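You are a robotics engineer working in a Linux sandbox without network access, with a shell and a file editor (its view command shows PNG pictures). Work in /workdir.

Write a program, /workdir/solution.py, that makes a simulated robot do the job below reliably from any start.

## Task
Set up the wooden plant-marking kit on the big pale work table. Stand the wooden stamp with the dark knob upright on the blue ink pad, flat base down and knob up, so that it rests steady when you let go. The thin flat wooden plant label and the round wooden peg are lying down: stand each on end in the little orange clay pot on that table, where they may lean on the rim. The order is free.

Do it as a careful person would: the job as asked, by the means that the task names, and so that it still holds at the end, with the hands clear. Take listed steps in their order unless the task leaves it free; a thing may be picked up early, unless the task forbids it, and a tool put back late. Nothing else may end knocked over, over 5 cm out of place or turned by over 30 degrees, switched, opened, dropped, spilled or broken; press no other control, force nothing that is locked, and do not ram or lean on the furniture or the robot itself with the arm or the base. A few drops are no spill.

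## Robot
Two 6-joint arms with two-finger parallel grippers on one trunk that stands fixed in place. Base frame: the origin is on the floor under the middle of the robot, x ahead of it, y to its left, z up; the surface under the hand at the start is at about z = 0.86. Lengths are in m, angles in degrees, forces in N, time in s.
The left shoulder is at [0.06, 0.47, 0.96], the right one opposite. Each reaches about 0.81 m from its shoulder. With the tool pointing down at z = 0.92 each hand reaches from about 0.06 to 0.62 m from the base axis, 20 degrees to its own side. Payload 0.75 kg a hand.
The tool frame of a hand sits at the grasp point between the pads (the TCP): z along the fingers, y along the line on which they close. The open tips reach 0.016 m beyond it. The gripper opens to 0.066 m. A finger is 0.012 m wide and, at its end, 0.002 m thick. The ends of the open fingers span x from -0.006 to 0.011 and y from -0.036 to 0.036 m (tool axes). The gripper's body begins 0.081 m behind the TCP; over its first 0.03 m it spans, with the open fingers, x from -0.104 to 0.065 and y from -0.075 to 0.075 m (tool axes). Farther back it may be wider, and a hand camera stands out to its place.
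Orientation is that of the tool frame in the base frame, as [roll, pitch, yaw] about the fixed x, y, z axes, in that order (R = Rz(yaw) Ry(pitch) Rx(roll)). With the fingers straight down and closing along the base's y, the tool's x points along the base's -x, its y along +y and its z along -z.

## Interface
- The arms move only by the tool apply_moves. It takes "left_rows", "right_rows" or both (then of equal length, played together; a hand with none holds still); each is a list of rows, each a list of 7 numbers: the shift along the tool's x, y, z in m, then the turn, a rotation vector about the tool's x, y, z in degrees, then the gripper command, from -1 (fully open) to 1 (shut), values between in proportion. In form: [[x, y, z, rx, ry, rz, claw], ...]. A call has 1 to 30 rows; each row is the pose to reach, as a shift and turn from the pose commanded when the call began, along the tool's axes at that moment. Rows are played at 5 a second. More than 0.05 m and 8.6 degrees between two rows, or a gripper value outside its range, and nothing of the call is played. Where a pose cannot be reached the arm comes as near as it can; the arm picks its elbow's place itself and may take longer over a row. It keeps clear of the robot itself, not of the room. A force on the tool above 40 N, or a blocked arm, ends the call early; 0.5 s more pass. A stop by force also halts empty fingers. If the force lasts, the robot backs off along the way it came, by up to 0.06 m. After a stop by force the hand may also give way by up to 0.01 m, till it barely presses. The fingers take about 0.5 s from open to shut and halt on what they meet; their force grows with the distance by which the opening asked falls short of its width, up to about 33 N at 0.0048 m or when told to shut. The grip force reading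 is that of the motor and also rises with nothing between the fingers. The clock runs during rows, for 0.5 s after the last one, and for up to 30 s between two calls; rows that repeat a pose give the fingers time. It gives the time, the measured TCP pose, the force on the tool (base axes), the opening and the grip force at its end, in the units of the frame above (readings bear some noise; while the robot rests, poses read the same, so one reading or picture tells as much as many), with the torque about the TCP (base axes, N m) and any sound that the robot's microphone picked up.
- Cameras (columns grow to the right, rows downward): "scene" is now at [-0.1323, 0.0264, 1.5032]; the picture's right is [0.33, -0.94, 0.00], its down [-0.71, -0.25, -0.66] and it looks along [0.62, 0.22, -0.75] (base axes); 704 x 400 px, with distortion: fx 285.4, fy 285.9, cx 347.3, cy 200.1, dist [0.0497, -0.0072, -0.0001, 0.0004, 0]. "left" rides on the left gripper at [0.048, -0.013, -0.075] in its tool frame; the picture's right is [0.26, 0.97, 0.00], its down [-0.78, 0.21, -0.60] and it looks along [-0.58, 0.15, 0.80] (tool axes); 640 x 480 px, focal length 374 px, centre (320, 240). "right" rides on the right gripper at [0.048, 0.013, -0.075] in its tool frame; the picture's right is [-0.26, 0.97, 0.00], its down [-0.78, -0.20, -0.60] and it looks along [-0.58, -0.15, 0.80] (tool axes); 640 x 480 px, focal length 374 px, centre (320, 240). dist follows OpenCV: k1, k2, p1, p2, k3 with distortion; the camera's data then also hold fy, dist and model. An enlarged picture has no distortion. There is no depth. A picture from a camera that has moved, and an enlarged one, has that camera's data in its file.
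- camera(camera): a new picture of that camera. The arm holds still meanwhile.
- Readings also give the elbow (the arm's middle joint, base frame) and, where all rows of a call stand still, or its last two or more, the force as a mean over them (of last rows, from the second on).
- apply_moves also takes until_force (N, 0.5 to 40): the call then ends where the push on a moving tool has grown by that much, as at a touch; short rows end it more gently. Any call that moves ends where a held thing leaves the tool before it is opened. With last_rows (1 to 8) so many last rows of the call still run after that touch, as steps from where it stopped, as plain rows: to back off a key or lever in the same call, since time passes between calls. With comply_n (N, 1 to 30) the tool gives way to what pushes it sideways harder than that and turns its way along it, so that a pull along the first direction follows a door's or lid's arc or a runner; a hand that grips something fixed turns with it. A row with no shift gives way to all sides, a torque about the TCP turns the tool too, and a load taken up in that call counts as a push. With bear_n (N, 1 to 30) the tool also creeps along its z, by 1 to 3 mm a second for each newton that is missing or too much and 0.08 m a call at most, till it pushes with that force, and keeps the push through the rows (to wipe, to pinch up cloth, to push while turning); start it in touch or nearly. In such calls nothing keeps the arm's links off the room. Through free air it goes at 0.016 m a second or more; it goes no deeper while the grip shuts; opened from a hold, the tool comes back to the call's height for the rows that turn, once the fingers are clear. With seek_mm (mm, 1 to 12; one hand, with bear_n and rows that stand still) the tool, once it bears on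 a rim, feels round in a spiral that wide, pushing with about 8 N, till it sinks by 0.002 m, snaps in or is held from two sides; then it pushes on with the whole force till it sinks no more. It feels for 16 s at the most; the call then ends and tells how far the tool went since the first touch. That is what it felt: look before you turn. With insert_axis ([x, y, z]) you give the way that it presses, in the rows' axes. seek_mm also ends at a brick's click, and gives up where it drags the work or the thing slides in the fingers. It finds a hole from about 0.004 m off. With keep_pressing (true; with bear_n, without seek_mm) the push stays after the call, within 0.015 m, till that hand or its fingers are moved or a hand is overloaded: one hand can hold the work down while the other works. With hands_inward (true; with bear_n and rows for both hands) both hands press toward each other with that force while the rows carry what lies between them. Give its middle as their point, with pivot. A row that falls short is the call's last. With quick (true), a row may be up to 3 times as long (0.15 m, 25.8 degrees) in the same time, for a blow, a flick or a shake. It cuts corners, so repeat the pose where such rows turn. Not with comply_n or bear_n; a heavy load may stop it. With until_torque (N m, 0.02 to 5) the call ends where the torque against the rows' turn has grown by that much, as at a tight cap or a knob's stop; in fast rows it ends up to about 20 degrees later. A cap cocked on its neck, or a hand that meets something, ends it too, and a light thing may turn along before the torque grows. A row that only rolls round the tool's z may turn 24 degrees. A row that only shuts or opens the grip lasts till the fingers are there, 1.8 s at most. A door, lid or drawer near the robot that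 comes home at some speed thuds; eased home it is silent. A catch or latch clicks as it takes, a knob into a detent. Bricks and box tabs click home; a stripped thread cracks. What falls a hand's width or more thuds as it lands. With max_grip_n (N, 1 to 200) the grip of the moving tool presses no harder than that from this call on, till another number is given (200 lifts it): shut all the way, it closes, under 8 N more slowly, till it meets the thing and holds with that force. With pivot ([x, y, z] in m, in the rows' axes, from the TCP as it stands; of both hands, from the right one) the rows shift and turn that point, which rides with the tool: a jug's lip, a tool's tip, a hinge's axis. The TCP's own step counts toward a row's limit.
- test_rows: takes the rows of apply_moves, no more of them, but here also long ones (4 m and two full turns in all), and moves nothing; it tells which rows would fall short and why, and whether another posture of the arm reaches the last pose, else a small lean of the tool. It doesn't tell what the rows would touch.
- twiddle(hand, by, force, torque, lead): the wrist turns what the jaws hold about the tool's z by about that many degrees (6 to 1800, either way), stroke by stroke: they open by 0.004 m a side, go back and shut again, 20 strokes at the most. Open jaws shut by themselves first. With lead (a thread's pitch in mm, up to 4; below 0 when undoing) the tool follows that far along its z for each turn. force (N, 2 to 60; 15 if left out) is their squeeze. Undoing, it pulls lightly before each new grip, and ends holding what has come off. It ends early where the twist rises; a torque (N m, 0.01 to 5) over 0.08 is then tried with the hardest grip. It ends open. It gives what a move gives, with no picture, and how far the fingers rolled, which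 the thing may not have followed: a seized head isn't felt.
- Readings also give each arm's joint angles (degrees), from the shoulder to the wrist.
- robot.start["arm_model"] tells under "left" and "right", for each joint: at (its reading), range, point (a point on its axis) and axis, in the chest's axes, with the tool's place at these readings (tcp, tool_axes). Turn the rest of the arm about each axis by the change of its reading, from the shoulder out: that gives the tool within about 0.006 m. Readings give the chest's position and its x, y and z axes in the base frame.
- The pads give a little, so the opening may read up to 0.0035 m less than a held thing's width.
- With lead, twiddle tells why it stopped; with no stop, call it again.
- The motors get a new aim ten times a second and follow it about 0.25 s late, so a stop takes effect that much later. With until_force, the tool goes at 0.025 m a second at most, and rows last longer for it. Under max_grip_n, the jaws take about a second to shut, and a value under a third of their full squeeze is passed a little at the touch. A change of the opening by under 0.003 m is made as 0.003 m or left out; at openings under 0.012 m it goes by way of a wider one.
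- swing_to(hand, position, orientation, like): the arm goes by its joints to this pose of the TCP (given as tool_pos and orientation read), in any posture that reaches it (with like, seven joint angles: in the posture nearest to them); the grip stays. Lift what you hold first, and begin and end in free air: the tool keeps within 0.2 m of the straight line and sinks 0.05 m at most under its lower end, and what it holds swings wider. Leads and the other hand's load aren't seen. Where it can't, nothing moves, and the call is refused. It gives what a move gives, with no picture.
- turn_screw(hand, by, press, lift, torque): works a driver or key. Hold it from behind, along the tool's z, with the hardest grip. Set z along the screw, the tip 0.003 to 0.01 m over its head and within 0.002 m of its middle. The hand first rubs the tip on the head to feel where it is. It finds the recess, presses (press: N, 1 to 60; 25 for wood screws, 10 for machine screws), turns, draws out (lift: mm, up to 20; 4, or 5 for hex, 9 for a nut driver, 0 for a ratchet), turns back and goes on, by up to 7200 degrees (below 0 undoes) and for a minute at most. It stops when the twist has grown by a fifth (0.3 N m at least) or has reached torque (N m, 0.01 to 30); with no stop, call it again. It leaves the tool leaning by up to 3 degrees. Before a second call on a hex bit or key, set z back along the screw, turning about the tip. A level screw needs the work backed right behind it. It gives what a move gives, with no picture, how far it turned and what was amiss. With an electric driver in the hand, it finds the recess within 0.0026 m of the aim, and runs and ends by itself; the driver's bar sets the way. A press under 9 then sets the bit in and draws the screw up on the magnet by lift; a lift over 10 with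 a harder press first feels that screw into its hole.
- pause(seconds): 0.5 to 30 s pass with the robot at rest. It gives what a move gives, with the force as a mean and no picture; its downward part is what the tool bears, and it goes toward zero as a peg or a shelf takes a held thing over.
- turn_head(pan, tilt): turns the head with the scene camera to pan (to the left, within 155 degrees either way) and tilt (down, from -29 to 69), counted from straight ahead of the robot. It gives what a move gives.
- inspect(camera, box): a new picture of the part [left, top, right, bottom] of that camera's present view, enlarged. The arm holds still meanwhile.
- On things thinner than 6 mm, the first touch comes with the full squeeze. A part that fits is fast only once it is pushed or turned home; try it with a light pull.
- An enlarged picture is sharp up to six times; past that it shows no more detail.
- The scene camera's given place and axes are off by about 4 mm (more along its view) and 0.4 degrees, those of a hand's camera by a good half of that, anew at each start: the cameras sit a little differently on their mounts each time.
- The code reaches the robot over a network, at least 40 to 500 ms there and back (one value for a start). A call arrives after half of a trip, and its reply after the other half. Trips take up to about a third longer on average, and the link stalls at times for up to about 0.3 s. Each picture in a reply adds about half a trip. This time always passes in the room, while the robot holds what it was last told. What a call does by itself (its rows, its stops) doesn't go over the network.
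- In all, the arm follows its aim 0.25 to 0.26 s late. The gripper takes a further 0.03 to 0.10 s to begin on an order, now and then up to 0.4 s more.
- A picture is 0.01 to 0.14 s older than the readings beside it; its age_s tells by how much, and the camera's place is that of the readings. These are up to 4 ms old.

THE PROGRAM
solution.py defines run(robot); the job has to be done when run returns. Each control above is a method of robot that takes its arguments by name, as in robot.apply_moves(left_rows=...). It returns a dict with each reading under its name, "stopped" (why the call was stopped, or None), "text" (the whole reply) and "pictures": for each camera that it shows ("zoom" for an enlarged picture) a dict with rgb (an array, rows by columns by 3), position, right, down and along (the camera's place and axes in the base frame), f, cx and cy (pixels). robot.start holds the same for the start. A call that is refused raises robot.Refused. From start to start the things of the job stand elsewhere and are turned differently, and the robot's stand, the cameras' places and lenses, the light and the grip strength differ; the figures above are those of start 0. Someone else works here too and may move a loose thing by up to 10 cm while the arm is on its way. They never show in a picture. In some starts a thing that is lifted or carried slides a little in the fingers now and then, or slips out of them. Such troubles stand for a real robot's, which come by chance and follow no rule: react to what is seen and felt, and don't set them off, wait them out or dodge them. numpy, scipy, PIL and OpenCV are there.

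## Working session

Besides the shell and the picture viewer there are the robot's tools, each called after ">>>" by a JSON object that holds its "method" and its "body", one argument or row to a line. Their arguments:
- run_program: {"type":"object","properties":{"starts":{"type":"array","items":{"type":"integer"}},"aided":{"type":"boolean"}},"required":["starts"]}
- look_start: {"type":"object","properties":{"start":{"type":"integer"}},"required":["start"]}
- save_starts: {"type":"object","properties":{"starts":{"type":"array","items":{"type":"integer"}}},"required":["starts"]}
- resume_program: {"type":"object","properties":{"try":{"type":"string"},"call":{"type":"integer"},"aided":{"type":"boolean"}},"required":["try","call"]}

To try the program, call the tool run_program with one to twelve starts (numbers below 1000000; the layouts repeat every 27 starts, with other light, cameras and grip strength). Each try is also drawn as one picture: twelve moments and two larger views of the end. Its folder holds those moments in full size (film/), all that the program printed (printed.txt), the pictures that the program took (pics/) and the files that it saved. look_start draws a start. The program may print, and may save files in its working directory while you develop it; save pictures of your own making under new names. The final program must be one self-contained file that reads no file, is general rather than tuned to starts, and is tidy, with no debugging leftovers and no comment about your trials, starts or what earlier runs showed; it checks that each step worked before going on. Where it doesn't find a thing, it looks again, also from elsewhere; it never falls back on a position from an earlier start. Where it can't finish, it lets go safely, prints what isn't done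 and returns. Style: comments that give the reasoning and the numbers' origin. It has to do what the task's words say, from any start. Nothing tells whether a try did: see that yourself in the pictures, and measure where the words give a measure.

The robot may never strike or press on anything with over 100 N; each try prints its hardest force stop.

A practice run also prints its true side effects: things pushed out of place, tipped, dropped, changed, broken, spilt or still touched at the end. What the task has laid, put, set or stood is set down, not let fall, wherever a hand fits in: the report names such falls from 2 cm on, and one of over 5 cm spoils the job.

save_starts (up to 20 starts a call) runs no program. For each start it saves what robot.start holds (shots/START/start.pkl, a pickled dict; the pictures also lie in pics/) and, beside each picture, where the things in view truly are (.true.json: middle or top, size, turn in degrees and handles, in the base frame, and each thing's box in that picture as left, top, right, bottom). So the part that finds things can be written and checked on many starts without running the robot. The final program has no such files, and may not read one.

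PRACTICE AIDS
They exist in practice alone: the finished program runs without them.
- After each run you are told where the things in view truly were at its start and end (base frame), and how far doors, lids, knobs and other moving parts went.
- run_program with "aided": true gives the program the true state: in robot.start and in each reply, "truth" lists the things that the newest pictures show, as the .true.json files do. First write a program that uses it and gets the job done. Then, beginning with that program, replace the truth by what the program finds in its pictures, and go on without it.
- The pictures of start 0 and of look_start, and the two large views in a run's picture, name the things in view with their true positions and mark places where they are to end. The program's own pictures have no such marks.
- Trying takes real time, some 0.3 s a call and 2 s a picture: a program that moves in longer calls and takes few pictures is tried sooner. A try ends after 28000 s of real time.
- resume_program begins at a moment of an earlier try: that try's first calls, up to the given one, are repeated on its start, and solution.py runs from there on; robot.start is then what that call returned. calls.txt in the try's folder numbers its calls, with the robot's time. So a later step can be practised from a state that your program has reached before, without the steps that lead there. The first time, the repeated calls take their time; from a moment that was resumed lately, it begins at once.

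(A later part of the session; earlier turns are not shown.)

>>> {"method": "run_program", "body": {
  "starts": [2012,2013,2014,2015,2016,2017,2018,2019,2020,2021,2022,2023]
}}

```text
start 2012: the program ran to its end; ended at 204 s after 140 calls; force stops 0; side effects: none; picture: runs/032_start2012/film.png
truly, at the start (base frame, m): rubber stamp middle [0.31, 0.077, 0.896], turned 163.0 degrees; ink pad middle [0.477, 0.168, 0.867], turned 100.0 degrees; dolly peg middle [0.574, -0.245, 0.867], turned 135.0 degrees; seedling pot middle [0.578, -0.072, 0.894], turned 107.0 degrees; plant label middle [0.306, -0.134, 0.862], turned -70.0 degrees; coffee mill crank middle [0.669, -0.24, 1.051], turned to 0.0 degrees (shut 0.0, open 360.0); grain mill crank middle [0.647, 0.157, 0.965], turned to 0.0 degrees (shut 0.0, open 360.0)
truly, at the end (base frame, m): rubber stamp middle [0.476, 0.168, 0.911], turned 116.0 degrees; ink pad middle [0.477, 0.168, 0.867], turned 100.0 degrees; dolly peg middle [0.568, -0.056, 0.916], turned 121.0 degrees; seedling pot middle [0.578, -0.072, 0.894], turned 108.0 degrees; plant label middle [0.604, -0.079, 0.923], turned -97.0 degrees
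truly, parts that move: coffee mill crank turns from 0 (shut) to 360 (open) degrees: 0 at the start, 0 to 0 on the way, 0 at the end; grain mill crank turns from 0 (shut) to 360 (open) degrees: 0 at the start, 0 to 0 on the way, 0 at the end; citrus press ram slides from 0 (shut) to 75 (open) mm: 0 at the start, 0 to 0 on the way, 0 at the end; citrus press lever turns from 0 (shut) to 110 (open) degrees: 0 at the start, 0 to 0 on the way, 0 at the end; nutcracker ram slides from 0 (shut) to 60 (open) mm: 0 at the start, 0 to 0 on the way, 0 at the end
Done: the stamp stands on the pad, the peg and the label in the pot.

start 2013: the program ran to its end; ended at 177 s after 140 calls; force stops 0; side effects: none; picture: runs/032_start2013/film.png
truly, at the start (base frame, m): rubber stamp middle [0.275, 0.407, 0.896], turned 80.0 degrees; ink pad middle [0.525, 0.296, 0.867], turned 124.0 degrees; dolly peg middle [0.37, 0.016, 0.867], turned -136.0 degrees; seedling pot middle [0.394, 0.186, 0.894], turned 83.0 degrees; plant label middle [0.286, 0.1, 0.862], turned -174.0 degrees; grain mill crank middle [0.597, 0.357, 0.965], turned to 0.0 degrees (shut 0.0, open 360.0); citrus press ram middle [0.65, -0.4, 1.122], slid to 0.0 (shut 0.0, open 0.075); nutcracker ram middle [0.65, -0.62, 1.05], slid to 0.0 (shut 0.0, open 0.06); drinking glass middle [0.65, -0.4, 0.91], turned -71.0 degrees
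truly, at the end (base frame, m): rubber stamp middle [0.523, 0.295, 0.911], turned 131.0 degrees; ink pad middle [0.525, 0.296, 0.867], turned 124.0 degrees; dolly peg middle [0.385, 0.169, 0.915], turned -122.0 degrees; seedling pot middle [0.394, 0.186, 0.894], turned 83.0 degrees; plant label middle [0.403, 0.211, 0.922], turned 155.0 degrees; nutcracker ram middle [0.65, -0.62, 1.05], slid to 0.0 (shut 0.0, open 0.06); citrus press ram middle [0.65, -0.4, 1.122], slid to 0.0 (shut 0.0, open 0.075); grain mill crank middle [0.597, 0.357, 0.965], turned to 0.0 degrees (shut 0.0, open 360.0)
truly, parts that move: grain mill crank turns from 0 (shut) to 360 (open) degrees: 0 at the start, 0 to 0 on the way, 0 at the end; citrus press ram slides from 0 (shut) to 75 (open) mm: 0 at the start, 0 to 0 on the way, 0 at the end; nutcracker ram slides from 0 (shut) to 60 (open) mm: 0 at the start, 0 to 0 on the way, 0 at the end; coffee mill crank turns from 0 (shut) to 360 (open) degrees: 0 at the start, 0 to 0 on the way, 0 at the end
Done: the stamp stands on the pad, the peg and the label in the pot.

start 2014: the program ran to its end; ended at 211 s after 142 calls; force stops 0; side effects: none; picture: runs/032_start2014/film.png
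truly, at the start (base frame, m): rubber stamp middle [0.443, 0.151, 0.896], turned 88.0 degrees; ink pad middle [0.52, 0.255, 0.867], turned 56.0 degrees; dolly peg middle [0.431, -0.23, 0.867], turned -64.0 degrees; seedling pot middle [0.56, -0.071, 0.894], turned -117.0 degrees; plant label middle [0.329, 0.092, 0.862], turned 105.0 degrees; coffee mill crank middle [0.619, -0.04, 1.051], turned to 0.0 degrees (shut 0.0, open 360.0); grain mill crank middle [0.597, 0.357, 0.965], turned to 0.0 degrees (shut 0.0, open 360.0)
truly, at the end (base frame, m): rubber stamp middle [0.52, 0.255, 0.911], turned 70.0 degrees; ink pad middle [0.52, 0.255, 0.867], turned 56.0 degrees; dolly peg middle [0.578, -0.08, 0.915], turned -45.0 degrees; seedling pot middle [0.56, -0.071, 0.894], turned -117.0 degrees; plant label middle [0.547, -0.091, 0.921], turned -37.0 degrees; nutcracker ram middle [0.65, -0.62, 1.05], slid to 0.0 (shut 0.0, open 0.06); citrus press ram middle [0.65, -0.4, 1.122], slid to 0.0 (shut 0.0, open 0.075)
truly, parts that move: coffee mill crank turns from 0 (shut) to 360 (open) degrees: 0 at the start, 0 to 0 on the way, 0 at the end; grain mill crank turns from 0 (shut) to 360 (open) degrees: 0 at the start, 0 to 0 on the way, 0 at the end; nutcracker ram slides from 0 (shut) to 60 (open) mm: 0 at the start, 0 to 0 on the way, 0 at the end; citrus press ram slides from 0 (shut) to 75 (open) mm: 0 at the start, 0 to 0 on the way, 0 at the end; citrus press lever turns from 0 (shut) to 110 (open) degrees: 0 at the start, 0 to 0 on the way, 0 at the end; nutcracker lever turns from 0 (shut) to 110 (open) degrees: 0 at the start, 0 to 0 on the way, 0 at the end
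Done: the stamp stands on the pad, the peg and the label in the pot.

start 2015: the program ran to its end; ended at 196 s after 146 calls; force stops 0; side effects: none; picture: runs/032_start2015/film.png
truly, at the start (base frame, m): rubber stamp middle [0.423, 0.107, 0.896], turned -19.0 degrees; ink pad middle [0.517, 0.082, 0.867], turned 55.0 degrees; dolly peg middle [0.493, -0.228, 0.867], turned -177.0 degrees; seedling pot middle [0.5, -0.063, 0.894], turned 88.0 degrees; plant label middle [0.418, -0.047, 0.862], turned -13.0 degrees; coffee mill crank middle [0.619, 0.06, 1.051], turned to 0.0 degrees (shut 0.0, open 360.0); citrus press ram middle [0.65, -0.3, 1.122], slid to 0.0 (shut 0.0, open 0.075)
truly, at the end (base frame, m): rubber stamp middle [0.519, 0.086, 0.911], turned 58.0 degrees; ink pad middle [0.517, 0.082, 0.867], turned 55.0 degrees; dolly peg middle [0.498, -0.044, 0.916], turned 81.0 degrees; seedling pot middle [0.5, -0.063, 0.894], turned 88.0 degrees; plant label middle [0.506, -0.087, 0.92], turned -160.0 degrees; grain mill crank middle [0.596, 0.458, 0.965], turned to 0.0 degrees (shut 0.0, open 360.0); nutcracker ram middle [0.65, -0.52, 1.05], slid to 0.0 (shut 0.0, open 0.06)
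truly, parts that move: coffee mill crank turns from 0 (shut) to 360 (open) degrees: 0 at the start, 0 to 0 on the way, 0 at the end; citrus press ram slides from 0 (shut) to 75 (open) mm: 0 at the start, 0 to 0 on the way, 0 at the end; grain mill crank turns from 0 (shut) to 360 (open) degrees: 0 at the start, 0 to 0 on the way, 0 at the end; nutcracker ram slides from 0 (shut) to 60 (open) mm: 0 at the start, 0 to 0 on the way, 0 at the end; nutcracker lever turns from 0 (shut) to 110 (open) degrees: 0 at the start, 0 to 0 on the way, 0 at the end; citrus press lever turns from 0 (shut) to 110 (open) degrees: 0 at the start, 0 to 0 on the way, 0 at the end; passata mill crank turns from 0 (shut) to 360 (open) degrees: 0 at the start, 0 to 0 on the way, 0 at the end
Done: the stamp stands on the pad, the peg and the label in the pot.

start 2016: the program ran to its end; ended at 194 s after 129 calls; force stops 0; side effects: none; picture: runs/032_start2016/film.png
truly, at the start (base frame, m): rubber stamp middle [0.298, 0.355, 0.896], turned -20.0 degrees; ink pad middle [0.368, 0.471, 0.867], turned -79.0 degrees; dolly peg middle [0.438, 0.045, 0.867], turned -1.0 degrees; seedling pot middle [0.485, 0.221, 0.894], turned -96.0 degrees; plant label middle [0.276, 0.202, 0.862], turned 152.0 degrees; citrus press ram middle [0.65, -0.35, 1.122], slid to 0.0 (shut 0.0, open 0.075); nutcracker ram middle [0.65, -0.57, 1.05], slid to 0.0 (shut 0.0, open 0.06); grain mill crank middle [0.597, 0.407, 0.965], turned to 0.0 degrees (shut 0.0, open 360.0); nutcracker lever middle [0.715, -0.606, 1.182], turned to 0.0 degrees (shut 0.0, open 110.0); citrus press lever middle [0.716, -0.386, 1.294], turned to 0.0 degrees (shut 0.0, open 110.0); drinking glass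 middle [0.65, -0.35, 0.91], turned -71.0 degrees
truly, at the end (base frame, m): rubber stamp middle [0.363, 0.47, 0.911], turned -61.0 degrees; ink pad middle [0.368, 0.471, 0.867], turned -79.0 degrees; dolly peg middle [0.484, 0.202, 0.914], turned 96.0 degrees; seedling pot middle [0.485, 0.221, 0.894], turned -96.0 degrees; plant label middle [0.483, 0.247, 0.923], turned -175.0 degrees; nutcracker ram middle [0.65, -0.57, 1.05], slid to 0.0 (shut 0.0, open 0.06); grain mill crank middle [0.597, 0.407, 0.965], turned to 0.0 degrees (shut 0.0, open 360.0); citrus press ram middle [0.65, -0.35, 1.122], slid to 0.0 (shut 0.0, open 0.075)
truly, parts that move: citrus press ram slides from 0 (shut) to 75 (open) mm: 0 at the start, 0 to 0 on the way, 0 at the end; nutcracker ram slides from 0 (shut) to 60 (open) mm: 0 at the start, 0 to 0 on the way, 0 at the end; grain mill crank turns from 0 (shut) to 360 (open) degrees: 0 at the start, 0 to 0 on the way, 0 at the end; nutcracker lever turns from 0 (shut) to 110 (open) degrees: 0 at the start, 0 to 0 on the way, 0 at the end; citrus press lever turns from 0 (shut) to 110 (open) degrees: 0 at the start, 0 to 0 on the way, 0 at the end; coffee mill crank turns from 0 (shut) to 360 (open) degrees: 0 at the start, 0 to 0 on the way, 0 at the end
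Done: the stamp stands on the pad, the peg and the label in the pot.

start 2017: the program ran to its end; ended at 208 s after 147 calls; force stops 0; side effects: none; picture: runs/032_start2017/film.png
truly, at the start (base frame, m): rubber stamp middle [0.383, 0.142, 0.896], turned 15.0 degrees; ink pad middle [0.495, 0.124, 0.867], turned -62.0 degrees; dolly peg middle [0.483, -0.238, 0.867], turned 41.0 degrees; seedling pot middle [0.513, -0.119, 0.894], turned 10.0 degrees; plant label middle [0.387, -0.083, 0.862], turned -9.0 degrees; coffee mill crank middle [0.669, 0.06, 1.051], turned to 0.0 degrees (shut 0.0, open 360.0)
truly, at the end (base frame, m): rubber stamp middle [0.492, 0.126, 0.911], turned -43.0 degrees; ink pad middle [0.495, 0.124, 0.867], turned -62.0 degrees; dolly peg middle [0.533, -0.13, 0.914], turned 142.0 degrees; seedling pot middle [0.515, -0.119, 0.894], turned 10.0 degrees; plant label middle [0.506, -0.095, 0.923], turned -156.0 degrees; grain mill crank middle [0.647, 0.457, 0.965], turned to 0.0 degrees (shut 0.0, open 360.0)
truly, parts that move: coffee mill crank turns from 0 (shut) to 360 (open) degrees: 0 at the start, 0 to 0 on the way, 0 at the end; grain mill crank turns from 0 (shut) to 360 (open) degrees: 0 at the start, 0 to 0 on the way, 0 at the end; nutcracker ram slides from 0 (shut) to 60 (open) mm: 0 at the start, 0 to 0 on the way, 0 at the end; citrus press ram slides from 0 (shut) to 75 (open) mm: 0 at the start, 0 to 0 on the way, 0 at the end; nutcracker lever turns from 0 (shut) to 110 (open) degrees: 0 at the start, 0 to 0 on the way, 0 at the end; citrus press lever turns from 0 (shut) to 110 (open) degrees: 0 at the start, 0 to 0 on the way, 0 at the end
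Done: the stamp stands on the pad, the peg and the label in the pot.

start 2018: the program ran to its end; ended at 265 s after 159 calls; force stops 0; side effects: none; picture: runs/032_start2018/film.png
truly, at the start (base frame, m): rubber stamp middle [0.379, 0.096, 0.896], turned -99.0 degrees; ink pad middle [0.487, 0.003, 0.867], turned 72.0 degrees; dolly peg middle [0.507, -0.284, 0.867], turned -118.0 degrees; seedling pot middle [0.477, -0.147, 0.894], turned 29.0 degrees; plant label middle [0.315, -0.02, 0.862], turned 172.0 degrees; coffee mill crank middle [0.669, 0.06, 1.051], turned to 0.0 degrees (shut 0.0, open 360.0); citrus press ram middle [0.7, -0.3, 1.122], slid to 0.0 (shut 0.0, open 0.075)
truly, at the end (base frame, m): rubber stamp middle [0.49, 0.005, 0.911], turned -117.0 degrees; ink pad middle [0.487, 0.003, 0.867], turned 72.0 degrees; dolly peg middle [0.473, -0.13, 0.913], turned -82.0 degrees; seedling pot middle [0.477, -0.147, 0.894], turned 29.0 degrees; plant label middle [0.476, -0.173, 0.921], turned 6.0 degrees
truly, parts that move: coffee mill crank turns from 0 (shut) to 360 (open) degrees: 0 at the start, 0 to 0 on the way, 0 at the end; citrus press ram slides from 0 (shut) to 75 (open) mm: 0 at the start, 0 to 0 on the way, 0 at the end; grain mill crank turns from 0 (shut) to 360 (open) degrees: 0 at the start, 0 to 0 on the way, 0 at the end; citrus press lever turns from 0 (shut) to 110 (open) degrees: 0 at the start, 0 to 0 on the way, 0 at the end; nutcracker ram slides from 0 (shut) to 60 (open) mm: 0 at the start, 0 to 0 on the way, 0 at the end; nutcracker lever turns from 0 (shut) to 110 (open) degrees: 0 at the start, 0 to 0 on the way, 0 at the end
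Trying again: the peg is not where it was.
Done: the stamp stands on the pad, the peg and the label in the pot.

start 2019: the program ran to its end; ended at 206 s after 145 calls; force stops 0; side effects: none; picture: runs/032_start2019/film.png
truly, at the start (base frame, m): rubber stamp middle [0.381, 0.322, 0.896], turned 51.0 degrees; ink pad middle [0.536, 0.352, 0.867], turned 15.0 degrees; dolly peg middle [0.369, -0.144, 0.867], turned -72.0 degrees; seedling pot middle [0.61, 0.137, 0.894], turned -81.0 degrees; plant label middle [0.474, 0.136, 0.862], turned 139.0 degrees; grain mill crank middle [0.597, 0.457, 0.965], turned to 0.0 degrees (shut 0.0, open 360.0); coffee mill crank middle [0.619, 0.06, 1.051], turned to 0.0 degrees (shut 0.0, open 360.0); nutcracker ram middle [0.65, -0.52, 1.05], slid to 0.0 (shut 0.0, open 0.06); citrus press ram middle [0.65, -0.3, 1.122], slid to 0.0 (shut 0.0, open 0.075); nutcracker lever middle [0.715, -0.556, 1.182], turned to 0.0 degrees (shut 0.0, open 110.0); enamel bowl middle [0.71, 0.325, 0.891], turned -75.0 degrees
truly, at the end (base frame, m): rubber stamp middle [0.53, 0.35, 0.911], turned 26.0 degrees; ink pad middle [0.536, 0.352, 0.867], turned 15.0 degrees; dolly peg middle [0.594, 0.138, 0.912], turned 40.0 degrees; seedling pot middle [0.61, 0.137, 0.894], turned -80.0 degrees; plant label middle [0.603, 0.153, 0.919], turned -117.0 degrees; grain mill crank middle [0.597, 0.457, 0.965], turned to 0.0 degrees (shut 0.0, open 360.0); nutcracker ram middle [0.65, -0.52, 1.05], slid to 0.0 (shut 0.0, open 0.06)
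truly, parts that move: grain mill crank turns from 0 (shut) to 360 (open) degrees: 0 at the start, 0 to 0 on the way, 0 at the end; coffee mill crank turns from 0 (shut) to 360 (open) degrees: 0 at the start, 0 to 0 on the way, 0 at the end; nutcracker ram slides from 0 (shut) to 60 (open) mm: 0 at the start, 0 to 0 on the way, 0 at the end; citrus press ram slides from 0 (shut) to 75 (open) mm: 0 at the start, 0 to 0 on the way, 0 at the end; nutcracker lever turns from 0 (shut) to 110 (open) degrees: 0 at the start, 0 to 0 on the way, 0 at the end
Done: the stamp stands on the pad, the peg and the label in the pot.

start 2020: the program ran to its end; ended at 222 s after 138 calls; force stops 0; side effects: none; picture: runs/032_start2020/film.png
truly, at the start (base frame, m): rubber stamp middle [0.244, -0.144, 0.896], turned -129.0 degrees; ink pad middle [0.581, -0.018, 0.867], turned 162.0 degrees; dolly peg middle [0.447, -0.423, 0.867], turned -52.0 degrees; seedling pot middle [0.423, -0.225, 0.894], turned -95.0 degrees; plant label middle [0.287, -0.053, 0.862], turned 169.0 degrees; grain mill crank middle [0.597, 0.358, 0.965], turned to 0.0 degrees (shut 0.0, open 360.0); citrus press ram middle [0.65, -0.4, 1.122], slid to 0.0 (shut 0.0, open 0.075)
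truly, at the end (base frame, m): rubber stamp middle [0.577, -0.008, 0.911], turned -172.0 degrees; ink pad middle [0.581, -0.018, 0.867], turned 162.0 degrees; dolly peg middle [0.412, -0.208, 0.914], turned -58.0 degrees; seedling pot middle [0.423, -0.225, 0.894], turned -95.0 degrees; plant label middle [0.431, -0.25, 0.922], turned 17.0 degrees; nutcracker ram middle [0.65, -0.62, 1.05], slid to 0.0 (shut 0.0, open 0.06); citrus press ram middle [0.65, -0.4, 1.122], slid to 0.0 (shut 0.0, open 0.075)
truly, parts that move: grain mill crank turns from 0 (shut) to 360 (open) degrees: 0 at the start, 0 to 0 on the way, 0 at the end; citrus press ram slides from 0 (shut) to 75 (open) mm: 0 at the start, 0 to 0 on the way, 0 at the end; nutcracker ram slides from 0 (shut) to 60 (open) mm: 0 at the start, 0 to 0 on the way, 0 at the end; coffee mill crank turns from 0 (shut) to 360 (open) degrees: 0 at the start, 0 to 0 on the way, 0 at the end; nutcracker lever turns from 0 (shut) to 110 (open) degrees: 0 at the start, 0 to 0 on the way, 0 at the end; citrus press lever turns from 0 (shut) to 110 (open) degrees: 0 at the start, 0 to 0 on the way, 0 at the end
Done: the stamp stands on the pad, the peg and the label in the pot.

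start 2021: the program ran to its end; ended at 214 s after 151 calls; force stops 0; side effects: none; picture: runs/032_start2021/film.png
truly, at the start (base frame, m): rubber stamp middle [0.251, 0.01, 0.896], turned 48.0 degrees; ink pad middle [0.41, 0.145, 0.867], turned -179.0 degrees; dolly peg middle [0.461, -0.224, 0.867], turned 48.0 degrees; seedling pot middle [0.359, -0.065, 0.894], turned -167.0 degrees; plant label middle [0.286, -0.122, 0.862], turned 168.0 degrees; coffee mill crank middle [0.619, 0.01, 1.051], turned to 0.0 degrees (shut 0.0, open 360.0); citrus press ram middle [0.65, -0.35, 1.122], slid to 0.0 (shut 0.0, open 0.075); drinking glass middle [0.65, -0.35, 0.91], turned -71.0 degrees
truly, at the end (base frame, m): rubber stamp middle [0.4, 0.147, 0.911], turned 14.0 degrees; ink pad middle [0.41, 0.145, 0.867], turned -179.0 degrees; dolly peg middle [0.346, -0.054, 0.913], turned -78.0 degrees; seedling pot middle [0.36, -0.067, 0.894], turned -168.0 degrees; plant label middle [0.383, -0.07, 0.919], turned -97.0 degrees; nutcracker ram middle [0.65, -0.57, 1.05], slid to 0.0 (shut 0.0, open 0.06); grain mill crank middle [0.597, 0.407, 0.965], turned to 0.0 degrees (shut 0.0, open 360.0); citrus press ram middle [0.65, -0.35, 1.122], slid to 0.0 (shut 0.0, open 0.075)
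truly, parts that move: coffee mill crank turns from 0 (shut) to 360 (open) degrees: 0 at the start, 0 to 0 on the way, 0 at the end; citrus press ram slides from 0 (shut) to 75 (open) mm: 0 at the start, 0 to 0 on the way, 0 at the end; grain mill crank turns from 0 (shut) to 360 (open) degrees: 0 at the start, 0 to 0 on the way, 0 at the end; nutcracker ram slides from 0 (shut) to 60 (open) mm: 0 at the start, 0 to 0 on the way, 0 at the end; citrus press lever turns from 0 (shut) to 110 (open) degrees: 0 at the start, 0 to 0 on the way, 0 at the end; nutcracker lever turns from 0 (shut) to 110 (open) degrees: 0 at the start, 0 to 0 on the way, 0 at the end
Trying again: the peg is not where it was.
Done: the stamp stands on the pad, the peg and the label in the pot.

start 2022: the program ran to its end; ended at 271 s after 146 calls; force stops 0; side effects: none; picture: runs/032_start2022/film.png
truly, at the start (base frame, m): rubber stamp middle [0.429, 0.445, 0.896], turned -6.0 degrees; ink pad middle [0.441, 0.359, 0.867], turned -90.0 degrees; dolly peg middle [0.303, 0.047, 0.867], turned 145.0 degrees; seedling pot middle [0.298, 0.17, 0.894], turned 159.0 degrees; plant label middle [0.328, 0.345, 0.862], turned 7.0 degrees; grain mill crank middle [0.597, 0.407, 0.965], turned to 0.0 degrees (shut 0.0, open 360.0); citrus press ram middle [0.65, -0.35, 1.122], slid to 0.0 (shut 0.0, open 0.075); nutcracker ram middle [0.65, -0.57, 1.05], slid to 0.0 (shut 0.0, open 0.06); nutcracker lever middle [0.715, -0.606, 1.182], turned to 0.0 degrees (shut 0.0, open 110.0); citrus press lever middle [0.716, -0.386, 1.294], turned to 0.0 degrees (shut 0.0, open 110.0)
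truly, at the end (base frame, m): rubber stamp middle [0.438, 0.355, 0.911], turned -73.0 degrees; ink pad middle [0.441, 0.359, 0.867], turned -90.0 degrees; dolly peg middle [0.282, 0.158, 0.916], turned -136.0 degrees; seedling pot middle [0.298, 0.17, 0.894], turned 160.0 degrees; plant label middle [0.308, 0.194, 0.923], turned 161.0 degrees; nutcracker ram middle [0.65, -0.57, 1.05], slid to 0.0 (shut 0.0, open 0.06); grain mill crank middle [0.597, 0.407, 0.965], turned to 0.0 degrees (shut 0.0, open 360.0); citrus press ram middle [0.65, -0.35, 1.122], slid to 0.0 (shut 0.0, open 0.075)
truly, parts that move: grain mill crank turns from 0 (shut) to 360 (open) degrees: 0 at the start, 0 to 0 on the way, 0 at the end; citrus press ram slides from 0 (shut) to 75 (open) mm: 0 at the start, 0 to 0 on the way, 0 at the end; nutcracker ram slides from 0 (shut) to 60 (open) mm: 0 at the start, 0 to 0 on the way, 0 at the end; nutcracker lever turns from 0 (shut) to 110 (open) degrees: 0 at the start, 0 to 0 on the way, 0 at the end; citrus press lever turns from 0 (shut) to 110 (open) degrees: 0 at the start, 0 to 0 on the way, 0 at the end; coffee mill crank turns from 0 (shut) to 360 (open) degrees: 0 at the start, 0 to 0 on the way, 0 at the end
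Trying again: the peg is not where it was.
Done: the stamp stands on the pad, the peg and the label in the pot.

start 2023: the program ran to its end; ended at 279 s after 166 calls; force stops 0; side effects: none; picture: runs/032_start2023/film.png
truly, at the start (base frame, m): rubber stamp middle [0.358, 0.199, 0.896], turned 58.0 degrees; ink pad middle [0.446, 0.183, 0.867], turned -61.0 degrees; dolly peg middle [0.455, -0.088, 0.867], turned -120.0 degrees; seedling pot middle [0.339, -0.015, 0.894], turned -24.0 degrees; plant label middle [0.225, 0.187, 0.862], turned -19.0 degrees; coffee mill crank middle [0.619, 0.01, 1.051], turned to 0.0 degrees (shut 0.0, open 360.0); grain mill crank middle [0.597, 0.407, 0.965], turned to 0.0 degrees (shut 0.0, open 360.0)
truly, at the end (base frame, m): rubber stamp middle [0.442, 0.18, 0.911], turned 105.0 degrees; ink pad middle [0.446, 0.183, 0.867], turned -61.0 degrees; dolly peg middle [0.337, 0.004, 0.916], turned 103.0 degrees; seedling pot middle [0.339, -0.015, 0.894], turned -24.0 degrees; plant label middle [0.335, -0.04, 0.92], turned 179.0 degrees; nutcracker ram middle [0.65, -0.57, 1.05], slid to 0.0 (shut 0.0, open 0.06); grain mill crank middle [0.597, 0.407, 0.965], turned to 0.0 degrees (shut 0.0, open 360.0)
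truly, parts that move: coffee mill crank turns from 0 (shut) to 360 (open) degrees: 0 at the start, 0 to 0 on the way, 0 at the end; grain mill crank turns from 0 (shut) to 360 (open) degrees: 0 at the start, 0 to 0 on the way, 0 at the end; nutcracker ram slides from 0 (shut) to 60 (open) mm: 0 at the start, 0 to 0 on the way, 0 at the end; citrus press ram slides from 0 (shut) to 75 (open) mm: 0 at the start, 0 to 0 on the way, 0 at the end; nutcracker lever turns from 0 (shut) to 110 (open) degrees: 0 at the start, 0 to 0 on the way, 0 at the end; citrus press lever turns from 0 (shut) to 110 (open) degrees: 0 at the start, 0 to 0 on the way, 0 at the end
Trying again: the left arm was stopped (stopped in row 7 (left hand): the held thing left the tool; the commanded pose is now the measured one).
Done: the stamp stands on the pad, the peg and the label in the pot.
```

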